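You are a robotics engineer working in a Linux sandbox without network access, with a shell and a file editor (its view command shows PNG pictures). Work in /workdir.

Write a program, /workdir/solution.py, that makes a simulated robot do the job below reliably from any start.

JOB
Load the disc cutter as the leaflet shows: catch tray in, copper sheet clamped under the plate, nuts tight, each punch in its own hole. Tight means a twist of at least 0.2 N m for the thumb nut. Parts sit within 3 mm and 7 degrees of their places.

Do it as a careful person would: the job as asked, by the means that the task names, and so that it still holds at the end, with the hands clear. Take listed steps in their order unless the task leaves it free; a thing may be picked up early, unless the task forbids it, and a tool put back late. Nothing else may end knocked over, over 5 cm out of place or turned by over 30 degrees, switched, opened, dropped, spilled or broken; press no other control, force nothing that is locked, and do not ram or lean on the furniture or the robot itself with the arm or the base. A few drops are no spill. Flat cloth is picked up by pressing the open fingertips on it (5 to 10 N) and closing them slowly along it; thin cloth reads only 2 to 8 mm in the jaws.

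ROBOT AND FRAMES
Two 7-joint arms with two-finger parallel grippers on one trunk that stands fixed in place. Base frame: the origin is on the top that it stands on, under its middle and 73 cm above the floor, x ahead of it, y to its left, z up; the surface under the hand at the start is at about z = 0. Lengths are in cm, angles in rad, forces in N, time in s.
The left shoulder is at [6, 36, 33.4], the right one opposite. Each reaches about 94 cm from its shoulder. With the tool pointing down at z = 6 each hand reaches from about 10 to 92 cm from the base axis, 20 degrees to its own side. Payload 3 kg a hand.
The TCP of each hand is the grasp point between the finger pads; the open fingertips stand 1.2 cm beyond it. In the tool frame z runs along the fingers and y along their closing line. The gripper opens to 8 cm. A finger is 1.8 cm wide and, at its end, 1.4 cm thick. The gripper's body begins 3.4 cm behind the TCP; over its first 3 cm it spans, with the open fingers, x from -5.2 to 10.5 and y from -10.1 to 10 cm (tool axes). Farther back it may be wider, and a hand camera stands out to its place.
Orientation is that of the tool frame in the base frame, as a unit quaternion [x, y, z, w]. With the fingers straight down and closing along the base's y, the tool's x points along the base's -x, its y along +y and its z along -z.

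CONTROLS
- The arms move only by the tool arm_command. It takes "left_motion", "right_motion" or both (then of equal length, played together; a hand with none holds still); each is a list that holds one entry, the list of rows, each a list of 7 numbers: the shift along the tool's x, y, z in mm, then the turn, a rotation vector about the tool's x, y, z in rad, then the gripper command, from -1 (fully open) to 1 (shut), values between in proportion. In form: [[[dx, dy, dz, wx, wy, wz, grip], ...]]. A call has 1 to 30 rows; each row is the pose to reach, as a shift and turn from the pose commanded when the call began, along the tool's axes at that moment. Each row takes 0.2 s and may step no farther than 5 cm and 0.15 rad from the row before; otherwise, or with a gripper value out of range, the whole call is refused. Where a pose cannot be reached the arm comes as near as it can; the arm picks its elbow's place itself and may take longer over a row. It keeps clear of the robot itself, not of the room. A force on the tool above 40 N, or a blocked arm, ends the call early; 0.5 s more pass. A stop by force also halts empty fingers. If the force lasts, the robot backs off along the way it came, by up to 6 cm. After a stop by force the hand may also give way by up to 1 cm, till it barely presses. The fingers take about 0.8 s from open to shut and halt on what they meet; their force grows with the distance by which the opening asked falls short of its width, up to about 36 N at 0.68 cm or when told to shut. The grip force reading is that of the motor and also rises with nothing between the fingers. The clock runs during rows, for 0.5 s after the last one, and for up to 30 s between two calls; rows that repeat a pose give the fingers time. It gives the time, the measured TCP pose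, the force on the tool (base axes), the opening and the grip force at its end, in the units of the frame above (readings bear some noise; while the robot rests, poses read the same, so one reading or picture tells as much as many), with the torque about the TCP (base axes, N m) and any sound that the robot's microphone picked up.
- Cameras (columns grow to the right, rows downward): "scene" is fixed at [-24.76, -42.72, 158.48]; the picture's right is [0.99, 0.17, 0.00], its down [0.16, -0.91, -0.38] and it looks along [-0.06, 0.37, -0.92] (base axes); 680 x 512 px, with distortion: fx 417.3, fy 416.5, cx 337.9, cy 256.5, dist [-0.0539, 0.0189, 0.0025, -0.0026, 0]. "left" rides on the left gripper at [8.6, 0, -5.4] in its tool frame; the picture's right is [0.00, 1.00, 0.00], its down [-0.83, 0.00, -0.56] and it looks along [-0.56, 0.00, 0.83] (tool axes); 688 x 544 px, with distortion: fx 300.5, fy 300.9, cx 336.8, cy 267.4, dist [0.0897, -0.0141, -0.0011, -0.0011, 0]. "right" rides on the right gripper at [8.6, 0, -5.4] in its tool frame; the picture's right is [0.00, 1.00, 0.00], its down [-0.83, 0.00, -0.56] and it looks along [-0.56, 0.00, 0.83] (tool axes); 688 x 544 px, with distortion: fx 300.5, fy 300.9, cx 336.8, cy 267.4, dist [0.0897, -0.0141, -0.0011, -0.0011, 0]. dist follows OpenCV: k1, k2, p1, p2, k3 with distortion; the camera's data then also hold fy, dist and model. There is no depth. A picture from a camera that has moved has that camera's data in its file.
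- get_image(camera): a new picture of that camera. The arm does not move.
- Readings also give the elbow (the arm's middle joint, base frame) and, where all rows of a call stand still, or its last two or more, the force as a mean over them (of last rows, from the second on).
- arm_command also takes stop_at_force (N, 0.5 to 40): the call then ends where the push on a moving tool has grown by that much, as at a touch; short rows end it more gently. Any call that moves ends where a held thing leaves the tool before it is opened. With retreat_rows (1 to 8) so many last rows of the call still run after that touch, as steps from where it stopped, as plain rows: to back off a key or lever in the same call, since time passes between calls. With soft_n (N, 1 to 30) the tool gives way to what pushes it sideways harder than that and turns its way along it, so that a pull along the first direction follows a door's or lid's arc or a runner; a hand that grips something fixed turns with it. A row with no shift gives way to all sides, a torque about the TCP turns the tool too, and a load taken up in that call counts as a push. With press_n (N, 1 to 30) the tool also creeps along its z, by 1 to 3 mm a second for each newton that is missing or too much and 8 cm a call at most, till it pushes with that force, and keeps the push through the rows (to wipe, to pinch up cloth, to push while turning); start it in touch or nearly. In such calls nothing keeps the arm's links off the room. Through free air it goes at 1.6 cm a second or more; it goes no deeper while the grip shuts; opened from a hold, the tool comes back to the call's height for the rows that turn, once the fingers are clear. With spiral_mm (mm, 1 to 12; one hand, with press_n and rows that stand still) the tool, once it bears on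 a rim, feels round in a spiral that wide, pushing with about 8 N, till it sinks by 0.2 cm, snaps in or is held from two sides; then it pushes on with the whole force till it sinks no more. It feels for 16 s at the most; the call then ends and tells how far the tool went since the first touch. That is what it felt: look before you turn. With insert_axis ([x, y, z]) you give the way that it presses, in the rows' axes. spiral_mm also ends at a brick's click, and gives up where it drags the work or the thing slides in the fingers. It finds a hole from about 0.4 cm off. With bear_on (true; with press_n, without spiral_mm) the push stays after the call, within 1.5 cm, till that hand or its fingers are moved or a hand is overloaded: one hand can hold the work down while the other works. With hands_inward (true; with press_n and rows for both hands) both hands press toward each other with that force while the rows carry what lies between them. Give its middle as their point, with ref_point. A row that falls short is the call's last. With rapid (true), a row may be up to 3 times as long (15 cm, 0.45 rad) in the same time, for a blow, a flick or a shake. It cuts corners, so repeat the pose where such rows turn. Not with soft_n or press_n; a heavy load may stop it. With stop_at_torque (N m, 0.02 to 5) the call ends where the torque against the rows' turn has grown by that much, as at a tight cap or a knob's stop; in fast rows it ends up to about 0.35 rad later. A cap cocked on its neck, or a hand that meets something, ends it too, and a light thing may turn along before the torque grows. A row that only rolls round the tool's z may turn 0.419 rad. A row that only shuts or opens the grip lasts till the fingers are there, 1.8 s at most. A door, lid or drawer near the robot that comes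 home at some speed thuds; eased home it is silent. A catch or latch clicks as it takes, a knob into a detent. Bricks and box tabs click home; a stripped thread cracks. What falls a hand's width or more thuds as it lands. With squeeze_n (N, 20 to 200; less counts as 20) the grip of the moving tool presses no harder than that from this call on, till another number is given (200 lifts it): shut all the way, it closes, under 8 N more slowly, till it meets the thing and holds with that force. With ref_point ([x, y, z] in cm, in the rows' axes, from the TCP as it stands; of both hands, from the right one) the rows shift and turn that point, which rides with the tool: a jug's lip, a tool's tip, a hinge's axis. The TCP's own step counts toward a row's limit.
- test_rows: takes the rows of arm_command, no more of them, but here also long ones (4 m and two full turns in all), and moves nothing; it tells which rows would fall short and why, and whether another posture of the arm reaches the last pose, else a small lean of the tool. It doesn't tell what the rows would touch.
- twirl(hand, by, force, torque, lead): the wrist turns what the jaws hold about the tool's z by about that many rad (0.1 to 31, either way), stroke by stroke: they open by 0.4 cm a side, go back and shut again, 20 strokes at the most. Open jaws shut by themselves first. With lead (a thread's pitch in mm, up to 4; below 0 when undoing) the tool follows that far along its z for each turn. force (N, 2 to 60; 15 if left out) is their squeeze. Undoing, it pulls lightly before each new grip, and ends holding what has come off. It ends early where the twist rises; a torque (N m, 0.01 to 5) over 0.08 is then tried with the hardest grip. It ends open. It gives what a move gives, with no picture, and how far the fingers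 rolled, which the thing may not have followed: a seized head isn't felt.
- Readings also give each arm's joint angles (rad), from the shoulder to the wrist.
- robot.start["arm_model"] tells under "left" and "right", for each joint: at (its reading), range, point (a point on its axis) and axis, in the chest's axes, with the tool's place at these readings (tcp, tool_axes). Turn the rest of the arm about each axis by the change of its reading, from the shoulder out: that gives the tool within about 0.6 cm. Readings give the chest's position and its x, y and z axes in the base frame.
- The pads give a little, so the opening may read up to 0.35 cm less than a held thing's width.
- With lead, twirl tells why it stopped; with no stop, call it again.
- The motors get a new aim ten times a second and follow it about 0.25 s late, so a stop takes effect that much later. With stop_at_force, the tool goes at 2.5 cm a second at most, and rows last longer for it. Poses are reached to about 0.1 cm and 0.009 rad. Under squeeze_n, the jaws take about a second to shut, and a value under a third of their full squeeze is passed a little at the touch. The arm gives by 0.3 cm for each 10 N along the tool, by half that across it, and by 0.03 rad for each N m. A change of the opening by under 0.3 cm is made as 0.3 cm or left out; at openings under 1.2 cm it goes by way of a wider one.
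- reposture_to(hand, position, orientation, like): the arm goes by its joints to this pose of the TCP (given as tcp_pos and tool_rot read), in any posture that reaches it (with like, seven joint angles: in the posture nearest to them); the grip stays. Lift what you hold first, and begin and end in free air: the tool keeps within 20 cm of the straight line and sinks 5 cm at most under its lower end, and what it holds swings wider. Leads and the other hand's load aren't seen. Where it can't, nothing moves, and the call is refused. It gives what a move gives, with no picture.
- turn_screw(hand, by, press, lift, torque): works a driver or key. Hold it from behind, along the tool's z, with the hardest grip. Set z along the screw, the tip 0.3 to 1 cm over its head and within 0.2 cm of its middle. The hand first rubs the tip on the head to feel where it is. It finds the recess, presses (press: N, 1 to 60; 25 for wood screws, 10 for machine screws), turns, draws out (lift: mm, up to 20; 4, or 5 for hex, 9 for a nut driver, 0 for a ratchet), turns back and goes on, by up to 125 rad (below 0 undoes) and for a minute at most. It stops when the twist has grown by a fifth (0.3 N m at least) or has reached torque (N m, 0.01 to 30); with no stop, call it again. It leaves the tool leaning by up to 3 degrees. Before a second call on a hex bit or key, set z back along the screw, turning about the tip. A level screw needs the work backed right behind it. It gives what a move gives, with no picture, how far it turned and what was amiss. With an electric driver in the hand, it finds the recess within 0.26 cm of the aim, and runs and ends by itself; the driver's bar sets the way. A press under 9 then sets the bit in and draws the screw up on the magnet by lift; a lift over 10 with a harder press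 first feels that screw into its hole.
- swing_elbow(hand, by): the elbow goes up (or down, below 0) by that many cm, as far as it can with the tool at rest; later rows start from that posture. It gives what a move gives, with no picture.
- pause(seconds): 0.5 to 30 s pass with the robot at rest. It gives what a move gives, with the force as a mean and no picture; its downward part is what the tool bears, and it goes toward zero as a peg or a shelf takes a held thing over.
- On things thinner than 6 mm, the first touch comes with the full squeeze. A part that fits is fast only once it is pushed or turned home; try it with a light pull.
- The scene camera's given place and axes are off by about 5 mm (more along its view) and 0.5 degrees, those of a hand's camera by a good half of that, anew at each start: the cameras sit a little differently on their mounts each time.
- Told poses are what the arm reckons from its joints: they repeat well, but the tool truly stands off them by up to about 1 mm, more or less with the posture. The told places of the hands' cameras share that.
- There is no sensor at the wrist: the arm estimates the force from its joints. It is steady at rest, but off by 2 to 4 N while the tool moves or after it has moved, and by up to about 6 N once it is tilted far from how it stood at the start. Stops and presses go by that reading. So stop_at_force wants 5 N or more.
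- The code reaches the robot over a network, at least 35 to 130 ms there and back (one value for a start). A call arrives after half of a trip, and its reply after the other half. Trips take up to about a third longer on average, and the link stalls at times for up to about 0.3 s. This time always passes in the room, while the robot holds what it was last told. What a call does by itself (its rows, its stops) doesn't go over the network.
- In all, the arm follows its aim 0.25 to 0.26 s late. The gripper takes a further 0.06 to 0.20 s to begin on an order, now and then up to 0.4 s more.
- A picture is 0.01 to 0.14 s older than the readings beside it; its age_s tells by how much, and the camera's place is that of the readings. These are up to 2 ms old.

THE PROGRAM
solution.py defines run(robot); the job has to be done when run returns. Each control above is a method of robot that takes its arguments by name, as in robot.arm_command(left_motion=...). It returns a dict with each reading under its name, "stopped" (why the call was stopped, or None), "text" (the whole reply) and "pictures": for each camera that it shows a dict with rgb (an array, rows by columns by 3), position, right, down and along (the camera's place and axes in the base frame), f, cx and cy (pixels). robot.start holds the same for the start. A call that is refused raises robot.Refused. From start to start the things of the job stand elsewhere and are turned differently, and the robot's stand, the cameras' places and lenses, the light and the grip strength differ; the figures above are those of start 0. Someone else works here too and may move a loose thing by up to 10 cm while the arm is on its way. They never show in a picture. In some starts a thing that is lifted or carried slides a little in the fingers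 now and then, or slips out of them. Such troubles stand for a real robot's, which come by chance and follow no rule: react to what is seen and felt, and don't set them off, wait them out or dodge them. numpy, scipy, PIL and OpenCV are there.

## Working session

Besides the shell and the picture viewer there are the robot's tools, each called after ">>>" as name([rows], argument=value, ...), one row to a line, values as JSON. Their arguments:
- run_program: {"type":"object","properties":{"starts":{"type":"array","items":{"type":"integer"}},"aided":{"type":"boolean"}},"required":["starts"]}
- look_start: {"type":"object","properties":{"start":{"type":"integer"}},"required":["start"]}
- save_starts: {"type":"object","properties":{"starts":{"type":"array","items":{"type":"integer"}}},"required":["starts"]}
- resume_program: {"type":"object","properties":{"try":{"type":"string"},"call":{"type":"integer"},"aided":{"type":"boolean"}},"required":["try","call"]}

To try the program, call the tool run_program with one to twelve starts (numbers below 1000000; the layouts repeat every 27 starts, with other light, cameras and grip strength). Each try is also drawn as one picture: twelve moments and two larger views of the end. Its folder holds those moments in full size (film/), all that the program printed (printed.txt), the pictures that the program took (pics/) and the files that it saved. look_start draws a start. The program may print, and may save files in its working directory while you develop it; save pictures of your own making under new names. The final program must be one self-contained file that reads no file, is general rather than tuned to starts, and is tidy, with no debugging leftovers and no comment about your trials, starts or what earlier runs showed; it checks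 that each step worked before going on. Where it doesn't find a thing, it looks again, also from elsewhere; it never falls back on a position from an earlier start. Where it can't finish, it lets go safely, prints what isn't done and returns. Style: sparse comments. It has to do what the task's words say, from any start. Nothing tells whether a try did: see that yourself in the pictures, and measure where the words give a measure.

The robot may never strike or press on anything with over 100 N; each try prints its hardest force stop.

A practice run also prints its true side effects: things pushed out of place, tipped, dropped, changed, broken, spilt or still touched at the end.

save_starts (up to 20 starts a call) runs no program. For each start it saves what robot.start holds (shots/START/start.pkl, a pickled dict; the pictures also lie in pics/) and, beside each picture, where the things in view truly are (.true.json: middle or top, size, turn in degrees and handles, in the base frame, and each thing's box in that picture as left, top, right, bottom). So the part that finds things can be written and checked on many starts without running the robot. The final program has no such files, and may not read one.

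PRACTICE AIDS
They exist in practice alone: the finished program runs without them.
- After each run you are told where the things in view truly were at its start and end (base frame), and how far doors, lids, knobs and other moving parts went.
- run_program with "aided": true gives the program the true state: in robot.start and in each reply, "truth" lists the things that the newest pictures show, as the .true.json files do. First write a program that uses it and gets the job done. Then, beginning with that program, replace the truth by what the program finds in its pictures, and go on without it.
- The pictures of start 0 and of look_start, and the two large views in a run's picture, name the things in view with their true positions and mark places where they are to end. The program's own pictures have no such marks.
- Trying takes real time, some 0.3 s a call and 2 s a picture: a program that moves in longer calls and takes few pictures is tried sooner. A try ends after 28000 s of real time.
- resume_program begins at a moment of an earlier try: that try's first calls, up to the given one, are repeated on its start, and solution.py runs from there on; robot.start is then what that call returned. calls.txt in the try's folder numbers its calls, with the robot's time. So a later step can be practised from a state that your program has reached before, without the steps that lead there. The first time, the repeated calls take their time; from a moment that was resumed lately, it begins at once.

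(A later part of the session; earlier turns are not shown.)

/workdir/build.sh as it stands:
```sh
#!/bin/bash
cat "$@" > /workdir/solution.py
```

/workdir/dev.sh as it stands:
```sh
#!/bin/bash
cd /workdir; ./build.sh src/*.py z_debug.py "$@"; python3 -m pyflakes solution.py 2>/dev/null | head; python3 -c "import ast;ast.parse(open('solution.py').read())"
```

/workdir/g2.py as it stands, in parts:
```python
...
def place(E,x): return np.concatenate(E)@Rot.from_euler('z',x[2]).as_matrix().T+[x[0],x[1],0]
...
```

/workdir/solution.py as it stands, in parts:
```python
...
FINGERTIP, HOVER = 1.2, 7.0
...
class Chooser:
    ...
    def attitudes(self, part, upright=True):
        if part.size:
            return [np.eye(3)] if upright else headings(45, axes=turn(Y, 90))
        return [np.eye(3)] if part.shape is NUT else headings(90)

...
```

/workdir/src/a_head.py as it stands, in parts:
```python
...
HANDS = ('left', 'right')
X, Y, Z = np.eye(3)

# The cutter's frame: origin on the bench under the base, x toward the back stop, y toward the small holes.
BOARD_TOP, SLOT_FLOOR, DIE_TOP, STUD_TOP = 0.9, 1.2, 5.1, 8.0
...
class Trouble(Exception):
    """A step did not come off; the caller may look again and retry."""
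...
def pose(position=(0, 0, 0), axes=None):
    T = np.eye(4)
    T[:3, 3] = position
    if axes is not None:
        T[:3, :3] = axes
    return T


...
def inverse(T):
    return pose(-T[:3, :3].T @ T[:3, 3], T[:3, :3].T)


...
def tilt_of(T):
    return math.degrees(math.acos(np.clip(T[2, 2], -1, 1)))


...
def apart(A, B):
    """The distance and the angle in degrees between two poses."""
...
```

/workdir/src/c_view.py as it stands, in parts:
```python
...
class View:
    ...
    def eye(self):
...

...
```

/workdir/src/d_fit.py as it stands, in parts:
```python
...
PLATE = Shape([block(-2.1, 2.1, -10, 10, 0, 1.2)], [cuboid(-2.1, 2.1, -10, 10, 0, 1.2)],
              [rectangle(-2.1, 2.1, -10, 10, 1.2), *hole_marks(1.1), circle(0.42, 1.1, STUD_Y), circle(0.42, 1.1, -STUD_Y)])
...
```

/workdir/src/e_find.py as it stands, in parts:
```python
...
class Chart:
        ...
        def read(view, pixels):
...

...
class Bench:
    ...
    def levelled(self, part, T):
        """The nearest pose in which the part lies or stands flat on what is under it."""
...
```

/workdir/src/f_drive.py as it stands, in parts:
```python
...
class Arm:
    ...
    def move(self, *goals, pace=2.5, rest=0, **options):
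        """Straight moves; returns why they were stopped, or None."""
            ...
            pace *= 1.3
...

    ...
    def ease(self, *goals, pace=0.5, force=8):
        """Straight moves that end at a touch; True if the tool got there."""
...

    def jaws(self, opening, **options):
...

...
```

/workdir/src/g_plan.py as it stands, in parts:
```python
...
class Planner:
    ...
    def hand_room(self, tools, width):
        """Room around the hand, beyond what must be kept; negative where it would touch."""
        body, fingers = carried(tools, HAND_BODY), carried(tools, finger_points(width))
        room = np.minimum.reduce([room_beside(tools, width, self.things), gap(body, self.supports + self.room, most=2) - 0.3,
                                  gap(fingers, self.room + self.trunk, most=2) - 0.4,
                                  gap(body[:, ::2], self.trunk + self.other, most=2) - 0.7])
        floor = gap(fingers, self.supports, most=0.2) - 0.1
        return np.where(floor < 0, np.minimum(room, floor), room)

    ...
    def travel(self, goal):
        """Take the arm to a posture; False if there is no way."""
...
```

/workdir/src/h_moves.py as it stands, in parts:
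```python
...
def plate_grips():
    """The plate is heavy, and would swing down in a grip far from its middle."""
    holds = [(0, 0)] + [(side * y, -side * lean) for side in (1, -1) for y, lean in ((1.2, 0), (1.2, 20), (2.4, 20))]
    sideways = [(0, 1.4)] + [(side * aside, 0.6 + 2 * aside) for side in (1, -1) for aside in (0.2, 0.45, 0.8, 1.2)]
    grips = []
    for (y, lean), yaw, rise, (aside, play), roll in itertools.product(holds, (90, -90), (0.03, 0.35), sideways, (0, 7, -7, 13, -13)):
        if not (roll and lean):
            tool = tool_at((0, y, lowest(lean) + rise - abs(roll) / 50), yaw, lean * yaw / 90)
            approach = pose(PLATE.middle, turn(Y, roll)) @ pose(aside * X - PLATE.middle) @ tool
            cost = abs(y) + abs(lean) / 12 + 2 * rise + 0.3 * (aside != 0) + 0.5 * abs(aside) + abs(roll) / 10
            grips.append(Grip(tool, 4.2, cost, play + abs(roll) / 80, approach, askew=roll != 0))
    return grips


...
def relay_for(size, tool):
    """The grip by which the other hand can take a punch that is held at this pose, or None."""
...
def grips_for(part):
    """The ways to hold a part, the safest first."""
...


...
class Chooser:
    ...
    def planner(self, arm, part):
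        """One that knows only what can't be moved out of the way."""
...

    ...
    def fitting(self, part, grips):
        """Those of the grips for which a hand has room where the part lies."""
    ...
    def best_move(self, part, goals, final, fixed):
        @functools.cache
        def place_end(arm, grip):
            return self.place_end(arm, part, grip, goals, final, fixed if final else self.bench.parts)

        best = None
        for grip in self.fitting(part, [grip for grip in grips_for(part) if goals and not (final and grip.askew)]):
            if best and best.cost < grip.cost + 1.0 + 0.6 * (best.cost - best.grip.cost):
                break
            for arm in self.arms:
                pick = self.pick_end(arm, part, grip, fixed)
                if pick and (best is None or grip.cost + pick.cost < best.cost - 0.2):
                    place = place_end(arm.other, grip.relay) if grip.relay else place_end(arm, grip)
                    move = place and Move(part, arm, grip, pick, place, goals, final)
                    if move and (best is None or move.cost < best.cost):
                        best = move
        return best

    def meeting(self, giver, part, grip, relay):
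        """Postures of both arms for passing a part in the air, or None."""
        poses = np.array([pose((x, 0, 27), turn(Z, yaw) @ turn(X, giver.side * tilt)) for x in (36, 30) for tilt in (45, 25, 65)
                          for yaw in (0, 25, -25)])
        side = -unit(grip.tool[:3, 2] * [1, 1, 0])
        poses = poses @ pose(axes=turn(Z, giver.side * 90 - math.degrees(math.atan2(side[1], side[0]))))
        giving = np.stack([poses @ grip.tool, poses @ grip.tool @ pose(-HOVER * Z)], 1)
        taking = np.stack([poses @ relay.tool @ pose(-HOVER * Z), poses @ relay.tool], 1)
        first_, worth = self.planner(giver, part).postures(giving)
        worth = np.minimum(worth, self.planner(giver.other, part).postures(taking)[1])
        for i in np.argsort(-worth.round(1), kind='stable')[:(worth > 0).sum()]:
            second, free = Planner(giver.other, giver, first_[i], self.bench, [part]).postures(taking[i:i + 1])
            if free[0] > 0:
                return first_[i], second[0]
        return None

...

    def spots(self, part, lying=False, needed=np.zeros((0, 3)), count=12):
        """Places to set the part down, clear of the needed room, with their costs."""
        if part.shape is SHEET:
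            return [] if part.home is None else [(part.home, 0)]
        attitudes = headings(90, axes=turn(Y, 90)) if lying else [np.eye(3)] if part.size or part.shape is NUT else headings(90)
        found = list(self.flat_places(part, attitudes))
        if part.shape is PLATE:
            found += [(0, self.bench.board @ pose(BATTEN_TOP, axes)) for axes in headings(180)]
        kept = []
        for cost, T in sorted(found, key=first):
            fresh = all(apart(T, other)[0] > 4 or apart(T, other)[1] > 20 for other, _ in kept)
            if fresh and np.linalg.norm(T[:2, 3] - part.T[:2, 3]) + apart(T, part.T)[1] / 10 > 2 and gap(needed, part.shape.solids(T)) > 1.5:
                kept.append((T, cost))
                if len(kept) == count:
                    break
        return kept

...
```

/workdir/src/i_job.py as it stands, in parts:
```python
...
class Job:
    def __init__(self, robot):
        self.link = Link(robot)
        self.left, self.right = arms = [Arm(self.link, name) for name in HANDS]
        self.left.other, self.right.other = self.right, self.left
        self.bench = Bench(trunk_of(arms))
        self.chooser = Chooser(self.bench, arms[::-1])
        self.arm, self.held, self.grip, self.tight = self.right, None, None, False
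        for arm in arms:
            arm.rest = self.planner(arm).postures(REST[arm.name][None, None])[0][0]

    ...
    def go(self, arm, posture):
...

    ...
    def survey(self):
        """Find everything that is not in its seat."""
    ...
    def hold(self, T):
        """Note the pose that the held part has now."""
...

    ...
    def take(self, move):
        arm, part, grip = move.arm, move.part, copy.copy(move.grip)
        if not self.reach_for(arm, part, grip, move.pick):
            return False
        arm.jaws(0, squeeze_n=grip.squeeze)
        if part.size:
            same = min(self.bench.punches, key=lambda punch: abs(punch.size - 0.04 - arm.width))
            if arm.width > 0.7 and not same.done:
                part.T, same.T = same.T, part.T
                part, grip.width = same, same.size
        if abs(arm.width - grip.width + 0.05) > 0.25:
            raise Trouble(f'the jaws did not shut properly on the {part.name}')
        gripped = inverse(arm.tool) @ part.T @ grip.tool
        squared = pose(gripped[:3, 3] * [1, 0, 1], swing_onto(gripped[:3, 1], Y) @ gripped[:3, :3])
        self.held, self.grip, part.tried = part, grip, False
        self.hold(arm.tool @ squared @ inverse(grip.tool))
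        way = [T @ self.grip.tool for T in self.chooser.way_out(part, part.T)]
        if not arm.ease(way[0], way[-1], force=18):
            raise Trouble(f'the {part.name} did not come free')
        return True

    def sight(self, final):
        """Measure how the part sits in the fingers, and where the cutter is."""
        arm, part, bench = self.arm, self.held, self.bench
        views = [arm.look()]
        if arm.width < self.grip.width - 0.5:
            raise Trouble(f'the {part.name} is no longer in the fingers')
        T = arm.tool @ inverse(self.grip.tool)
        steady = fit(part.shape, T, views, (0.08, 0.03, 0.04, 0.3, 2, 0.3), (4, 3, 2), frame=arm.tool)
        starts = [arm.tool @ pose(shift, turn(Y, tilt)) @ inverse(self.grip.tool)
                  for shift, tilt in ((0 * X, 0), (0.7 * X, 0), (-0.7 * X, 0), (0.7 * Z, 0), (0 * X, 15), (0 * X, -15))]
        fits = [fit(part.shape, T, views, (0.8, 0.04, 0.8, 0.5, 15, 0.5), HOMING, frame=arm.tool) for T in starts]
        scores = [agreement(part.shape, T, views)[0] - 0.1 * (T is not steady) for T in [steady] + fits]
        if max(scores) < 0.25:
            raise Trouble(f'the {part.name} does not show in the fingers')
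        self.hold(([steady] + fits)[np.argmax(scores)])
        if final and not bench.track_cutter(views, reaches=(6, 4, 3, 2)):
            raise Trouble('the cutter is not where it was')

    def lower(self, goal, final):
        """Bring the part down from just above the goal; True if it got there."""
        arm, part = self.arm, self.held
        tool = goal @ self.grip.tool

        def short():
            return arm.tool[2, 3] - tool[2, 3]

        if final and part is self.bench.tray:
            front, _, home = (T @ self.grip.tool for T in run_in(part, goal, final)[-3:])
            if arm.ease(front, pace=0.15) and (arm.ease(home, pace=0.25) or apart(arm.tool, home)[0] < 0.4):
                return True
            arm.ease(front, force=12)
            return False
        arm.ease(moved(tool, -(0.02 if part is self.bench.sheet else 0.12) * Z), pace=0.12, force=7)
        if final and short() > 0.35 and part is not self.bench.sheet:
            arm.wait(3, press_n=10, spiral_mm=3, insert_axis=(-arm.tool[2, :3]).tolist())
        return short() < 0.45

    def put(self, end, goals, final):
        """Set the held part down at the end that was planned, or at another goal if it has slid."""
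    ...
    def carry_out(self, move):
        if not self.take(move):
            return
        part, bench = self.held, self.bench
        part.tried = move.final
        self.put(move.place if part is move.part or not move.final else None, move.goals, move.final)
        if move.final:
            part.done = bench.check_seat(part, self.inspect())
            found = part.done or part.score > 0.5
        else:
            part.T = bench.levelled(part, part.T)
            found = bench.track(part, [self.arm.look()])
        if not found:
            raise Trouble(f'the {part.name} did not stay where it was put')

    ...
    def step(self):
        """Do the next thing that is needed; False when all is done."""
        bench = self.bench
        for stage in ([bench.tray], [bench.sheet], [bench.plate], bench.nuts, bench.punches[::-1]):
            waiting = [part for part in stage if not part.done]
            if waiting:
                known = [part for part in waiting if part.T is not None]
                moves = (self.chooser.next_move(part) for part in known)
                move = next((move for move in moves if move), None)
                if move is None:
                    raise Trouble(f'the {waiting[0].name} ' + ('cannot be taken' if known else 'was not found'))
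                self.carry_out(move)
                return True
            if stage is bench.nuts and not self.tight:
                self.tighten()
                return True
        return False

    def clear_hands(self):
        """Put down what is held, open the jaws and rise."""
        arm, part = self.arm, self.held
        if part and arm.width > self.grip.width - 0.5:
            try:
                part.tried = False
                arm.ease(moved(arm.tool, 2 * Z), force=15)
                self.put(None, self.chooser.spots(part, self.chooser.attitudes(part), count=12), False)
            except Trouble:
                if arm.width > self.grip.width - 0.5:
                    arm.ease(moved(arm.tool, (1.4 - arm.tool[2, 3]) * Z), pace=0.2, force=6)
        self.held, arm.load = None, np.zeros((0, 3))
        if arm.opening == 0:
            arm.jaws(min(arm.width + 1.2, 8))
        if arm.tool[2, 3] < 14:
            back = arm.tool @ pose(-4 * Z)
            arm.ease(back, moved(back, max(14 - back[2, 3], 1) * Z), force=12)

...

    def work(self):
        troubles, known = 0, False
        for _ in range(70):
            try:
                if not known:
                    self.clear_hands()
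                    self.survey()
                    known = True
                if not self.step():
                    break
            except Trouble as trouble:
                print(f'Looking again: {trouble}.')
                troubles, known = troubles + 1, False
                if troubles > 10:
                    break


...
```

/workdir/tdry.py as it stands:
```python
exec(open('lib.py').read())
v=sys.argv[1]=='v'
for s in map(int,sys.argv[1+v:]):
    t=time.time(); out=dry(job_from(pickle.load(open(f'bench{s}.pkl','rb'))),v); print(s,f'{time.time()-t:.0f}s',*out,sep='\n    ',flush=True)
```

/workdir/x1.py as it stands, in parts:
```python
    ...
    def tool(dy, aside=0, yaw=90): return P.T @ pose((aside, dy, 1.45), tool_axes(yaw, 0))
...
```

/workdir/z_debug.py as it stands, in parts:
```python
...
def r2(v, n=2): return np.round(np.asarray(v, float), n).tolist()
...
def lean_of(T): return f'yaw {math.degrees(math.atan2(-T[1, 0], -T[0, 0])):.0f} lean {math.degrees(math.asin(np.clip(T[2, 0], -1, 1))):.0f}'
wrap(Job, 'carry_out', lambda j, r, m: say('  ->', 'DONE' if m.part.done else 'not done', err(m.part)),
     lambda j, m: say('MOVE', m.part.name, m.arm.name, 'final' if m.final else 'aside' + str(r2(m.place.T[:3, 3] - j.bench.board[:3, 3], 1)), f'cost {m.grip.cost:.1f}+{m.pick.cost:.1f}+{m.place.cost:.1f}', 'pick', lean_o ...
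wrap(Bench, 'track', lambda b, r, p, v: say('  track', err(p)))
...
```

```bash
cd /workdir; cat > ed.py <<'E'
import os; os.chdir('/workdir')
def sub(f,a,b,n=1):
    f=f if os.path.exists(f) else [os.path.join('src',x) for x in os.listdir('src') if x.startswith(f+'_')][0]
    s=open(f).read(); assert s.count(a)>=1,(f,a); assert n==0 or s.count(a)==n,(f,a,s.count(a)); open(f,'w').write(s.replace(a,b))
def between(f,a,b,new):
    f=f if os.path.exists(f) else [os.path.join('src',x) for x in os.listdir('src') if x.startswith(f+'_')][0]
    s=open(f).read(); assert s.count(a)==1,(f,a,s.count(a)); i=s.index(a); k=s.index(b,i+1) if b else len(s); open(f,'w').write(s[:i]+new+s[k:])
E
python - <<'E'
from ed import *
sub('g',"self.trunk + self.other, most=2) - 0.7])","self.trunk + self.other, most=2) - 0.3])")
sub('h',"0.5 * abs(aside) + abs(roll) / 10","abs(aside) + (roll != 0) + abs(roll) / 10")
sub('h','''        best = None
        for grip in self.fitting(part, [grip for grip in grips_for(part) if goals and not (final and grip.askew)]):
''','''        if not goals or final and part.shape is PLATE and tilt_of(part.T) > 3:
            return None
        best = None
        for grip in self.fitting(part, [grip for grip in grips_for(part) if not (final and grip.askew)]):
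''')
sub('h','''                    if move and (best is None or move.cost < best.cost):
                        best = move''','''                    if move and (best is None or move.cost < best.cost):
                        best = move if not grip.relay or self.meeting(arm, part, grip, grip.relay) else best''')
sub('h','''for x in (36, 30) for tilt in (45, 25, 65)
                          for yaw in (0, 25, -25)])''','''for yaw in (0, 25, -25, 50, -50, 75, -75)
                          for tilt in (45, 25, 65) for x in (36, 30)])''')
sub('i',"self.arm, self.held, self.grip, self.tight = self.right, None, None, False","self.arm, self.held, self.grip, self.origin, self.tight = self.right, None, None, None, False")
sub('i',"self.held, self.grip, part.tried = part, grip, False","self.held, self.grip, self.origin, part.tried = part, grip, part.T, False")
sub('i','''        T = arm.tool @ inverse(self.grip.tool)
        steady =''','''        T = arm.tool @ inverse(self.grip.tool)
        if self.grip.askew:
            return self.hold(T)
        steady =''')
sub('i',"        self.held, self.grip, self.origin","        grip.askew |= part.shape is PLATE and tilt_of(part.T) > 3\n        self.held, self.grip, self.origin")
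sub('i',"return short() < 0.45","return short() < (0.9 if self.grip.askew else 0.45)")
sub('i','''    def lower(self''','''    def hand_over(self):
        """Pass a punch that was taken lying to the other hand, which takes it by its top."""
        giver, taker, part = self.arm, self.arm.other, self.held
        self.sight(False)
        relay = relay_for(part.size, self.grip.tool)
        postures = relay and self.chooser.meeting(giver, part, self.grip, relay)
        if not (postures and self.go(giver, postures[0])):
            raise Trouble('the hands could not be brought together')
        self.sight(False)
        taker.jaws(relay.opening)
        hover = part.T @ relay.tool @ pose(-HOVER * Z)
        there = self.planner(taker).travel(postures[1]) and taker.ease(hover) and taker.ease(part.T @ relay.tool, pace=0.3)
        if there:
            taker.jaws(0, squeeze_n=relay.squeeze)
        if not there or abs(taker.width - part.size) > 0.25:
            taker.jaws(relay.opening)
            if apart(taker.tool, hover)[0] < HOVER + 1:
                taker.ease(hover, force=12)
            raise Trouble(f'the {part.name} could not be passed on')
        self.arm, self.grip, giver.load = taker, relay, NOTHING
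        self.hold(part.T)
        giver.jaws(part.size + 1.2)
        giver.ease(giver.tool @ pose(-HOVER * Z), force=12)

    def lower(self''')
sub('i','''        part.tried = move.final
''','''        part.tried = move.final
        if move.grip.relay:
            self.hand_over()
''')
sub('i',"self.put(None, self.chooser.spots(part, self.chooser.attitudes(part), count=12), False)",
 "spots = self.chooser.spots(part, lying=bool(part.size) and abs(self.grip.tool[2, 2]) < 0.6)\n                self.put(None, spots + [(self.bench.levelled(part, self.origin), 1)], False)")
for f in 'fhi': sub(f,"np.zeros((0, 3))","NOTHING",0)
sub('a',"X, Y, Z = np.eye(3)\n","X, Y, Z = np.eye(3)\nNOTHING = np.zeros((0, 3))\n")
between('i','    def work(self):','\n\ndef run','''    def work(self):
        troubles, known = [], False
        for _ in range(70):
            try:
                if not known:
                    self.clear_hands()
                    self.survey()
                    known = True
                if not self.step():
                    break
            except Trouble as trouble:
                print(f'Trouble: {trouble}.')
                troubles, known = troubles + [str(trouble)], False
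                if len(troubles) > 12 or troubles.count(troubles[-1]) > 3:
                    break
''')
sub('i','''                if move is None:
''','''                if move is None:
                    self.chooser.barred.clear()
''')
sub('z_debug.py',"'place', lean_of(m.place.T @ m.grip.tool)","'RELAY' * bool(m.grip.relay) + 'ASKEW' * m.grip.askew, 'place', lean_of(m.place.T @ (m.grip.relay or m.grip).tool)")
sub('z_debug.py',"r2(m.grip.tool[:3, 3]), r2((inverse(m.grip.tool) @ m.grip.approach)[1, 2:], 2)","r2(m.grip.approach[:3, 3])")
E
(python tdry.py 0 11 1 5 10 > o1.txt 2>&1 &) ; timeout 500 python tdry.py 7 21 25 29 44 > o2.txt 2>&1; cat o1.txt o2.txt; ./dev.sh
```

```text
0
    12s
    guide plate l ASIDE[25.0, 34.0, 0.0] T0 ASKEW g[0.9, 0.0, 1.2] c2.9+1.0+2.0 y86 l0>y-0 l-0 2s
11
    16s
    guide plate l ASIDE[11.0, -0.0, 2.0] T0 ASKEW g[-0.3, 0.0, 1.1] c2.9+2.4+2.6 y-91 l-1>y-90 l-0 5s
1
    12s
    19 mm punch r ASIDE[-22.0, 0.0, 0.0] T0  g[0.0, 0.0, 4.3] c0.0+0.0+0.6 y118 l0>y180 l-0 3s
    22 mm punch r  RELAY y-0 l04.3 g[-0.3, 0.0, 1.4] c3.2+1.5+0.0 y-179 l0>y-90 l-0 2s
    16 mm punch r  RELAY y-0 l04.3 g[-0.6, 0.0, 1.4] c3.2+1.3+0.3 y178 l0>y-90 l-0 2s
5
    10s
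    thumb nut r   g[0.0, 0.0, 1.7] c0.8+2.6+0.2 y89 l-0>y120 l0 0s
    thumb nut l   g[0.4, 0.0, 1.1] c3.5+1.5+0.6 y-178 l-20>y-150 l70 0s
    16 mm punch l  RELAY y-0 l04.3 g[-0.6, 0.0, 1.4] c3.2+0.1+0.4 y2 l0>y90 l0 2s
10
    11s
    guide plate l   g[-0.8, 0.0, 1.4] c1.2+0.6+2.3 y-90 l0>y-90 l0 2s
    thumb nut r   g[0.4, 0.0, 1.1] c3.5+2.8+0.6 y-1 l21>y150 l70 1s
7
    15s
    22 mm punch r ASIDE[-21.0, -5.0, 0.0] T0  g[0.0, 0.0, 4.3] c0.0+0.0+0.6 y107 l-0>y-180 l-0 3s
    guide plate r   g[0.0, 0.0, 1.4] c0.1+1.4+2.3 y90 l-0>y90 l0 0s
    thumb nut l   g[0.4, 0.0, 1.6] c1.4+4.1+0.1 y-4 l18>y-90 l-0 1s
    14 mm punch l  RELAY y180 l04.3 g[-0.9, 0.0, 1.2] c3.9+0.7+0.6 y180 l15>y90 l0 5s
21
    16s
    14 mm punch l ASIDE[-17.0, -24.0, 0.0] T0  g[0.0, 0.0, 4.3] c0.0+0.0+0.8 y-133 l-0>y-150 l-0 4s
    22 mm punch r  RELAY y180 l04.3 g[-0.5, 0.0, 1.1] c3.9+0.0+0.0 y-179 l15>y-90 l-0 5s
25
    13s
    22 mm punch r ASIDE[19.0, 32.0, 0.0] T0 RELAY y-0 l04.3 g[-0.3, 0.0, 1.4] c3.2+0.7+0.9 y178 l2>y-60 l-0 4s
    guide plate l   g[0.0, 0.0, 1.4] c0.1+1.3+2.3 y-90 l-0>y-90 l-0 0s
    thumb nut r   g[0.4, 0.0, 1.1] c3.5+0.2+0.6 y0 l17>y-165 l70 0s
29
    12s
    thumb nut r ASIDE[-22.0, 4.0, 0.0] T0  g[0.0, 0.0, 1.4] c0.0+0.1+0.6 y169 l0>y150 l-0 2s
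    guide plate r   g[0.8, 0.0, 1.8] c1.8+1.2+1.1 y97 l-0>y-90 l0 1s
44
    11s
    19 mm punch r ASIDE[-14.0, 0.0, 0.0] T0  g[0.0, 0.0, 4.3] c0.0+0.0+0.4 y90 l0>y120 l0 4s
```

>>> run_program(starts=[13,7], aided=true)

```text
start 13: the program ran to its end; ended at 468 s after 298 calls; force stops 0; side effects: none; picture: runs/019_start13/film.png
truly, at the start (base frame, cm): catch tray middle [25.3, -11.4, 1.8], turned -90.0 degrees; copper sheet middle [24.0, 29.1, 2.2], turned -90.0 degrees; guide plate middle [39.1, 9.1, 2.3], turned -90.0 degrees; ten millimetre punch middle [38.6, 29.1, 3.5], turned -90.0 degrees; twelve millimetre punch middle [38.6, -6.3, 3.5], turned -90.0 degrees; fourteen millimetre punch middle [33.0, -18.3, 3.5], turned 148.0 degrees; sixteen millimetre punch middle [34.1, 44.4, 2.6], turned 154.0 degrees; nineteen millimetre punch middle [52.6, -19.6, 2.6], turned 51.0 degrees; twenty-two millimetre punch middle [50.9, 33.4, 2.6], turned 60.0 degrees; thumb nut middle [34.6, 35.6, 1.7], turned 77.0 degrees; thumb nut middle [53.3, 40.6, 0.8], turned -29.0 degrees; leaflet middle [54.5, 6.8, 13.3], turned -91.0 degrees; disc cutter base middle [28.6, 9.1, 4.5], turned -90.0 degrees; green work board middle [30.6, 9.1, 1.2], turned -90.0 degrees
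truly, at the end (base frame, cm): catch tray middle [27.0, 9.0, 2.2], turned -90.0 degrees; copper sheet middle [29.7, 9.3, 5.2], turned 80.0 degrees; guide plate middle [28.5, 8.9, 5.8], turned -90.0 degrees; ten millimetre punch middle [38.6, 29.1, 3.5], turned -90.0 degrees; twelve millimetre punch middle [38.6, -6.3, 3.5], turned -90.0 degrees; fourteen millimetre punch middle [33.0, -18.3, 3.5], turned 148.0 degrees; sixteen millimetre punch middle [34.1, 44.4, 2.6], turned 154.0 degrees; nineteen millimetre punch middle [52.6, -19.6, 2.6], turned 51.0 degrees; twenty-two millimetre punch middle [50.9, 33.4, 2.6], turned 60.0 degrees; thumb nut middle [34.5, 35.6, 1.7], turned 79.0 degrees; thumb nut middle [28.4, 0.4, 7.9], turned 3.0 degrees; disc cutter base middle [28.4, 9.0, 4.5], turned -90.0 degrees; green work board middle [30.6, 9.1, 1.2], turned -90.0 degrees; leaflet middle [54.5, 6.8, 13.3], turned -91.0 degrees
Trouble: a part slipped out of the fingers.
Trouble: the right arm found no way back.
Trouble: the right arm found no way back.
Trouble: the right arm found no way back.
Trouble: the right arm found no way back.
While leaving: the right arm found no way back.
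Not done: thumb nut not in place, 10 mm punch not in place, 12 mm punch not in place, 14 mm punch not in place, 16 mm punch not in place, 19 mm punch not in place, 22 mm punch not in place, nuts not tight.
298 calls 60 pictures 467.8 s, cpu 48

start 7: the program ran to its end; ended at 714 s after 416 calls; force stops 0; side effects: none; picture: runs/019_start7/film.png
truly, at the start (base frame, cm): catch tray middle [27.2, -7.4, 1.8], turned -180.0 degrees; copper sheet middle [29.0, 34.1, 2.2], turned -90.0 degrees; guide plate middle [44.1, 14.1, 2.3], turned -90.0 degrees; ten millimetre punch middle [43.6, 34.1, 3.5], turned -90.0 degrees; twelve millimetre punch middle [43.6, -1.3, 3.5], turned -90.0 degrees; fourteen millimetre punch middle [20.7, 2.3, 0.7], turned 90.0 degrees; sixteen millimetre punch middle [19.5, 30.6, 2.6], turned -13.0 degrees; twenty-two millimetre punch middle [25.6, 15.7, 3.5], turned 125.0 degrees; thumb nut middle [48.6, 40.3, 0.9], turned -80.0 degrees; thumb nut middle [18.9, 20.6, 0.8], turned -98.0 degrees; leaflet middle [61.3, 13.5, 13.3], turned -88.0 degrees; disc cutter base middle [33.6, 14.1, 4.5], turned -90.0 degrees; green work board middle [35.6, 14.1, 1.2], turned -90.0 degrees
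truly, at the end (base frame, cm): catch tray middle [32.0, 14.1, 2.2], turned -90.0 degrees; copper sheet middle [33.6, 14.1, 5.2], turned -90.0 degrees; guide plate middle [33.6, 14.1, 5.8], turned -90.0 degrees; ten millimetre punch middle [43.6, 34.1, 3.5], turned -90.0 degrees; twelve millimetre punch middle [43.6, -1.3, 3.5], turned -90.0 degrees; fourteen millimetre punch middle [20.7, 2.3, 0.7], turned 90.0 degrees; sixteen millimetre punch middle [19.5, 30.6, 2.6], turned -13.0 degrees; nineteen millimetre punch middle [39.4, -10.7, 3.5], turned -51.0 degrees; twenty-two millimetre punch middle [12.1, 9.7, 2.6], turned -161.0 degrees; thumb nut middle [33.6, 22.7, 7.9], turned -114.0 degrees; thumb nut middle [33.6, 5.5, 7.9], turned -132.0 degrees; blue cloth middle [45.1, -31.8, 1.6], its own corners [[49.8, -41.9, 0.5], [44.6, -32.2, 0.1], [36.0, -20.8, 0.1], [51.8, -33.8, 0.1]], 26% lying open
Trouble: a nut did not screw down.
Trouble: a nut did not screw down.
Trouble: a nut did not screw down.
Trouble: a nut did not screw down.
Not done: 10 mm punch not in place, 12 mm punch not in place, 14 mm punch not in place, 16 mm punch not in place, 19 mm punch not in place, 22 mm punch not in place, nuts not tight.
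416 calls 111 pictures 713.7 s, cpu 67
```

```bash
cd /workdir; grep -n "MOVE guide" -A200 runs/019_start13/log.txt | cut -d- -f2- | cut -c1-330 | head -70
```

```text
0  place yaw 90 lean -0 grip [-1.2, 0.0, 1.77]
[184 280s cpu35]   track guide plate at[10.5, -0.1, 2.4] tilt 0 s0.93 ERR[-0.07, 0.0, 0.02] truetilt 0 dyaw -0.1
[187 284s cpu35]   track guide plate at[10.5, -0.1, 2.4] tilt 0 s0.87 ERR[-0.06, 0.02, -0.02] truetilt 0 dyaw -0.1
[192 292s cpu35]   sight guide plate at[9.2, -0.1, 9.3] tilt 0 s0.87 ERR[-0.04, 0.06, -0.02] truetilt 0 dyaw -0.3 change [0.06, 0.05, 0.0] 0.1 w 4.2 | cutter 
[195 294s cpu35]   sight guide plate at[-0.2, -0.1, 12.9] tilt 0 s0.87 ERR[-0.08, 0.02, 0.01] truetilt 0 dyaw -0.1 change [-0.0, -0.04, -0.04] -0.1 w 4.2 | cutter [-0.26, 0.01, -0.08] truetilt 0 dyaw -0.1
[198 298s cpu35]   sight guide plate at[-0.2, -0.2, 8.8] tilt 1 s0.87 ERR[-0.1, 0.02, -0.0] truetilt 1 dyaw -0.0 change [0.02, 0.04, 0.49] 0.5 w 4.2 | cutter [-0.31, 0.01, -0.08] truetilt 0 dyaw 0.1
[202 302s cpu35]   sight guide plate at[-0.3, -0.1, 12.8] tilt 0 s0.87 ERR[-0.03, 0.0, 0.03] truetilt 0 dyaw -0.1 change [0.0, 0.01, 0.01] 0.0 w 4.2 | cutter [-0.31, 0.01, -0.08] truetilt 0 dyaw 0.1
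[205 306s cpu35]   sight guide plate at[-0.2, -0.0, 9.3] tilt 0 s0.87 ERR[-0.06, 0.04, 0.01] truetilt 0 dyaw 0.3 change [0.0, -0.03, -0.0] 0.1 w 4.2 | cutter [-0.31, 0.01, -0.08] truetilt 0 dyaw 0.1
[207 309s cpu35]   stop arm_command {'stop_at_force': 7} | stopped in row 8 (right hand): the force on the tool changed by as much as was asked; the commanded pose now l | tcp [-0.12, -0.07, 10.25] F [0.9, 2.8, -6.7] w 4.2 ["right joints allow a turn about the tool's z of: [3.142, -3.84]"]
[208 314s cpu35]   stop arm_command {'press_n': 10} | stopped in row 3 (right hand): it sank and bears again, or is held from two sides; the commanded pose is now t | tcp [0.05, -0.08, 7.58] F [0.3, 3.1, -7.0] w 4.2 ["right joints allow a turn about the tool's z of: [3.142, -3.84]", 'the right tool went since the first touch: [0
[208 314s cpu35]   lower True short [0.25, -0.03, 0.08] F [0.3, 3.1, -7.0]
[214 324s cpu35]   seat False guide plate at[0.0, -0.1, 5.9] tilt 0 s0.91 ERR[-0.07, 0.01, -0.01] truetilt 0 dyaw -0.4 rel [0.24, 0.04, 5.23]
[214 324s cpu35]   -> not done guide plate at[0.0, -0.1, 5.9] tilt 0 s0.91 ERR[-0.07, 0.01, -0.01] truetilt 0 dyaw -0.4
0  place yaw 90 lean -0 grip [0.0, 0.0, 1.77]
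[219 331s cpu36]   track guide plate at[-0.0, -0.1, 5.9] tilt 0 s0.93 ERR[-0.08, 0.02, 0.02] truetilt 0 dyaw -0.4
[222 336s cpu36]   track guide plate at[0.0, -0.1, 5.9] tilt 0 s0.84 ERR[-0.07, 0.03, -0.0] truetilt 0 dyaw -0.4
[226 342s cpu36]   sight guide plate at[-0.0, -0.1, 12.8] tilt 1 s0.84 ERR[-0.02, -0.01, -0.03] truetilt 1 dyaw -0.4 change [-0.0, 0.05, -0.0] -1.0 w 4.2 | cutter 
[229 344s cpu37]   sight guide plate at[-0.3, -0.1, 12.8] tilt 1 s0.84 ERR[-0.05, 0.03, -0.03] truetilt 1 dyaw -0.4 change [-0.02, -0.01, -0.0] -0.0 w 4.2 | cutter [-0.3, -0.02, -0.09] truetilt 0 dyaw -0.4
[232 347s cpu37]   sight guide plate at[-0.2, -0.1, 9.3] tilt 0 s0.84 ERR[-0.01, -0.0, 0.0] truetilt 0 dyaw -0.4 change [-0.03, 0.01, -0.01] 0.1 w 4.2 | cutter [-0.3, -0.02, -0.09] truetilt 0 dyaw -0.4
[234 352s cpu37]   stop arm_command {'stop_at_force': 7} | stopped in row 15 (right hand): the force on the tool changed by as much as was asked; the commanded pose now  | tcp [-0.06, -0.07, 9.04] F [-0.1, 4.9, -7.1] w 4.2 ["right joints allow a turn about the tool's z of: [3.142, -3.84]"]
[235 357s cpu37]   stop arm_command {'press_n': 10} | stopped in row 3 (right hand): it sank and bears again, or is held from two sides; the commanded pose is now t | tcp [0.02, -0.11, 8.06] F [-0.1, 4.6, -6.2] w 4.2 ["right joints allow a turn about the tool's z of: [3.142, -3.84]", 'the right tool went since the first touch: [
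[235 357s cpu37]   lower False short [0.2, 0.04, 1.07] F [-0.1, 4.6, -6.2]
[236 358s cpu37]   stop arm_command {'stop_at_force': 15} | stopped in row 3 (right hand): the force on the tool changed by as much as was asked; the commanded pose now l | tcp [0.01, -0.19, 8.05] F [-0.8, 0.0, -7.5] w 4.2 ["right joints allow a turn about the tool's z of: [3.142, -3.84]"]
[239 360s cpu37]   sight guide plate at[-0.3, -0.1, 12.8] tilt 4 s0.84 ERR[-0.09, -0.01, 0.0] truetilt 4 dyaw 0.3 change [0.02, 0.01, 0.06] 4.9 w 4.2 | cutter [-0.2, 0.08, -0.09] truetilt 0 dyaw -0.4
[242 364s cpu37]   sight guide plate at[-0.2, -0.1, 9.3] tilt 0 s0.84 ERR[-0.09, 0.05, 0.03] truetilt 0 dyaw -0.1 change [0.03, 0.0, -0.04] 0.1 w 4.2 | cutter [-0.2, 0.08, -0.09] truetilt 0 dyaw -0.4
[244 367s cpu37]   stop arm_command {'stop_at_force': 7} | stopped in row 7 (right hand): the force on the tool changed by as much as was asked; the commanded pose now l | tcp [-0.12, -0.21, 9.72] F [0.9, 1.7, -7.8] w 4.2 ["right joints allow a turn about the tool's z of: [3.316, -3.84]"]
[245 379s cpu37]   stop arm_command {'press_n': 10} | stopped in row 3 (right hand): it sank and bears again, or is held from two sides; the commanded pose is now t | tcp [-0.01, -0.32, 6.92] F [0.5, 4.5, -3.9] w 4.2 ["right joints allow a turn about the tool's z of: [3.316, -4.014]", 'the right tool went since the first touch: 
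[245 379s cpu37]   lower True short [0.14, -0.12, -0.08] F [0.5, 4.5, -3.9]
[251 389s cpu37]   seat True guide plate at[-0.1, -0.2, 5.8] tilt 0 s0.90 ERR[-0.05, 0.05, -0.04] truetilt 0 dyaw 0.0 rel [0.02, -0.04, 5.22]
[251 389s cpu37]   -> DONE guide plate at[-0.1, -0.2, 5.8] tilt 0 s0.90 ERR[-0.05, 0.05, -0.04] truetilt 0 dyaw 0.0
[251 389s cpu37] MOVE thumb nut left final cost 0.0+0.0+0.2 pick yaw -59 lean 0  place yaw -60 lean -0 grip [0.0, 0.0, 1.42]
[257 398s cpu37]   track thumb nut at[24.6, 31.5, 0.8] tilt 0 s0.92 ERR[-0.19, 0.09, -0.08] truetilt 0
[260 402s cpu37]   track thumb nut at[24.6, 31.5, 0.8] tilt 0 s0.88 ERR[-0.2, 0.1, -0.04] truetilt 0
[265 410s cpu38]   sight thumb nut at[24.6, 31.4, 7.7] tilt 1 s0.88 ERR[-0.12, 0.09, -0.03] truetilt 0 change [-0.1, -0.08, 0.09] -0.7 w 2.51 | cutter 
[269 415s cpu38]   sight thumb nut at[-0.1, -9.0, 14.7] tilt 1 s0.88 ERR[0.04, -0.09, -0.14] truetilt 0 change [-0.13, 0.01, 0.19] -0.5 w 2.49 | cutter [-0.05, 0.03, -0.1] truetilt 0 dyaw 0.2
[273 418s cpu38]   sight thumb nut at[-0.0, -8.7, 15.0] tilt 0 s0.88 ERR[0.1, -0.06, -0.07] truetilt 1 change [0.05, 0.04, 0.0] -0.1 w 2.49 | cutter [-0.05, 0.05, -0.05] truetilt 0 dyaw 0.2
[276 423s cpu38]   sight thumb nut at[-0.1, -8.7, 9.5] tilt 0 s0.88 ERR[0.11, 0.03, -0.1] truetilt 1 change [-0.01, -0.0, -0.01] -0.2 w 2.49 | cutter [-0.07, 0.05, -0.04] truetilt 0 dyaw 0.1
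[278 428s cpu38]   stop arm_command {'stop_at_force': 7} | stopped in row 14 (left hand): the force on the tool changed by as much as was asked; the commanded pose now l | tcp [-0.15, -8.66, 8.72] F [-1.2, -2.8, -0.7] w 2.49 ["left joints allow a turn about the tool's z of: [4.887, -1.571]"]
[278 428s cpu38]   lower True short [0.05, -0.02, -0.18] F [-1.2, -2.8, -0.7]
[284 436s cpu38]   seat True thumb nut at[-0.1, -8.7, 7.9] tilt 1 s0.88 ERR[-0.02, 0.07, -0.08] truetilt 0 rel [0.02, -8.59, 7.08]
[284 436s cpu38]   -> DONE thumb nut at[-0.1, -8.7, 7.9] tilt 1 s0.88 ERR[-0.02, 0.07, -0.08] truetilt 0
[284 436s cpu38] MOVE thumb nut right final cost 0.0+0.3+0.2 pick yaw 157 lean 0  place yaw 120 lean 0 grip [0.0, 0.0, 1.42]
[285 439s cpu39]   NO WAY right [-0.79, -0.7, 0.3, 2.51, 0.2, 1.31, -0.61] [1.01, 1.05, 0.3, 1.08, -0.3, 1.05, -1.43]
[285 439s cpu39]   -> not done thumb nut at[5.9, 26.6, 1.7] tilt 0 s0.68 ERR[-0.14, 0.16, -0.12] truetilt 0
[285 439s cpu39] MOVE thumb nut right final cost 0.0+0.6+0.2 pick yaw -23 lean -0  place yaw 120 lean 0 grip [0.0, 0.0, 1.42]
[285 439s cpu39]   NO WAY right [-0.79, -0.7, 0.3, 2.51, 0.2, 1.31, -0.61] [1.01, 1.05, 0.3, 1.08, -0.3, 1.05, 1.72]
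[285 439s cpu39]   -> not done thumb nut at[5.9, 26.6, 1.7] tilt 0 s0.68 ERR[-0.14, 0.16, -0.12] truetilt 0
[285 439s cpu39] MOVE thumb nut right final cost 0.0+1.0+0.2 pick yaw -38 lean -0  place yaw 120 lean 0 grip [0.0, 0.0, 1.42]
[285 439s cpu39]   NO WAY right [-0.79, -0.7, 0.3, 2.51, 0.2, 1.31, -0.61] [1.19, 1.03, 0.0, 1.09, 0.0, 1.03, 1.85]
[285 439s cpu39]   -> not done thumb nut at[5.9, 26.6, 1.7] tilt 0 s0.68 ERR[-0.14, 0.16, -0.12] truetilt 0
[285 439s cpu40] MOVE thumb nut right final cost 0.0+1.5+0.2 pick yaw -53 lean -0  place yaw 120 lean 0 grip [0.0, 0.0, 1.42]
[285 439s cpu40]   NO WAY right [-0.79, -0.7, 0.3, 2.51, 0.2, 1.31, -0.61] [1.43, 1.07, -0.4, 1.08, 0.4, 1.07, 1.95]
[285 439s cpu40]   -> not done thumb nut at[5.9, 26.6, 1.7] tilt 0 s0.68 ERR[-0.14, 0.16, -0.12] truetilt 0
[285 439s cpu40] MOVE thumb nut right final cost 0.0+2.7+0.2 pick yaw 142 lean 0  place yaw 120 lean 0 grip [0.0, 0.0, 1.42]
[285 439s cpu40]   NO WAY right [-0.79, -0.7, 0.3, 2.51, 0.2, 1.31, -0.61] [1.01, 1.05, 0.3, 1.08, -0.3, 1.05, -1.16]
[285 439s cpu40]   -> not done thumb nut at[5.9, 26.6, 1.7] tilt 0 s0.68 ERR[-0.14, 0.16, -0.12] truetilt 0
[285 439s cpu41] MOVE thumb nut right final cost 0.0+2.8+0.2 pick yaw 172 lean 0  place yaw 120 lean 0 grip [0.0, 0.0, 1.42]
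[285 439s cpu41]   NO WAY right [-0.79, -0.7, 0.3, 2.51, 0.2, 1.31, -0.61] [1.01, 1.05, 0.3, 1.08, -0.3, 1.05, -1.69]
[285 439s cpu41]   -> not done thumb nut at[5.9, 26.6, 1.7] tilt 0 s0.68 ERR[-0.14, 0.16, -0.12] truetilt 0
[285 439s cpu41] MOVE thumb nut right final cost 0.0+2.8+0.2 pick yaw -173 lean 0  place yaw 120 lean 0 grip [0.0, 0.0, 1.42]
[285 439s cpu41]   NO WAY right [-0.79, -0.7, 0.3, 2.51, 0.2, 1.31, -0.61] [1.01, 1.05, 0.3, 1.08, -0.3, 1.05, -1.95]
[285 439s cpu41]   -> not done thumb nut at[5.9, 26.6, 1.7] tilt 0 s0.68 ERR[-0.14, 0.16, -0.12] truetilt 0
[285 439s cpu41] MOVE thumb nut right final cost 0.0+2.9+0.2 pick yaw 7 lean -0  place yaw 120 lean 0 grip [0.0, 0.0, 1.42]
[285 439s cpu42]   NO WAY right [-0.79, -0.7, 0.3, 2.51, 0.2, 1.31, -0.61] [1.01, 1.05, 0.3, 1.08, -0.3, 1.05, 1.19]
[285 439s cpu42]   -> not done thumb nut at[5.9, 26.6, 1.7] tilt 0 s0.68 ERR[-0.14, 0.16, -0.12] truetilt 0
[285 439s cpu42] MOVE thumb nut right final cost 0.0+2.9+0.2 pick yaw -8 lean -0  place yaw 120 lean 0 grip [0.0, 0.0, 1.42]
[285 439s cpu42]   NO WAY right [-0.79, -0.7, 0.3, 2.51, 0.2, 1.31, -0.61] [1.01, 1.05, 0.3, 1.08, -0.3, 1.05, 1.45]
[285 439s cpu42]   -> not done thumb nut at[5.9, 26.6, 1.7] tilt 0 s0.68 ERR[-0.14, 0.16, -0.12] truetilt 0
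[285 439s cpu42] MOVE thumb nut right final cost 0.8+1.8+0.2 pick yaw 127 lean 0  place yaw 120 lean 0 grip [0.0, 0.0, 1.7]
[285 439s cpu43]   NO WAY right [-0.79, -0.7, 0.3, 2.51, 0.2, 1.31, -0.61] [1.01, 1.05, 0.3, 1.08, -0.3, 1.05, -0.9]
```

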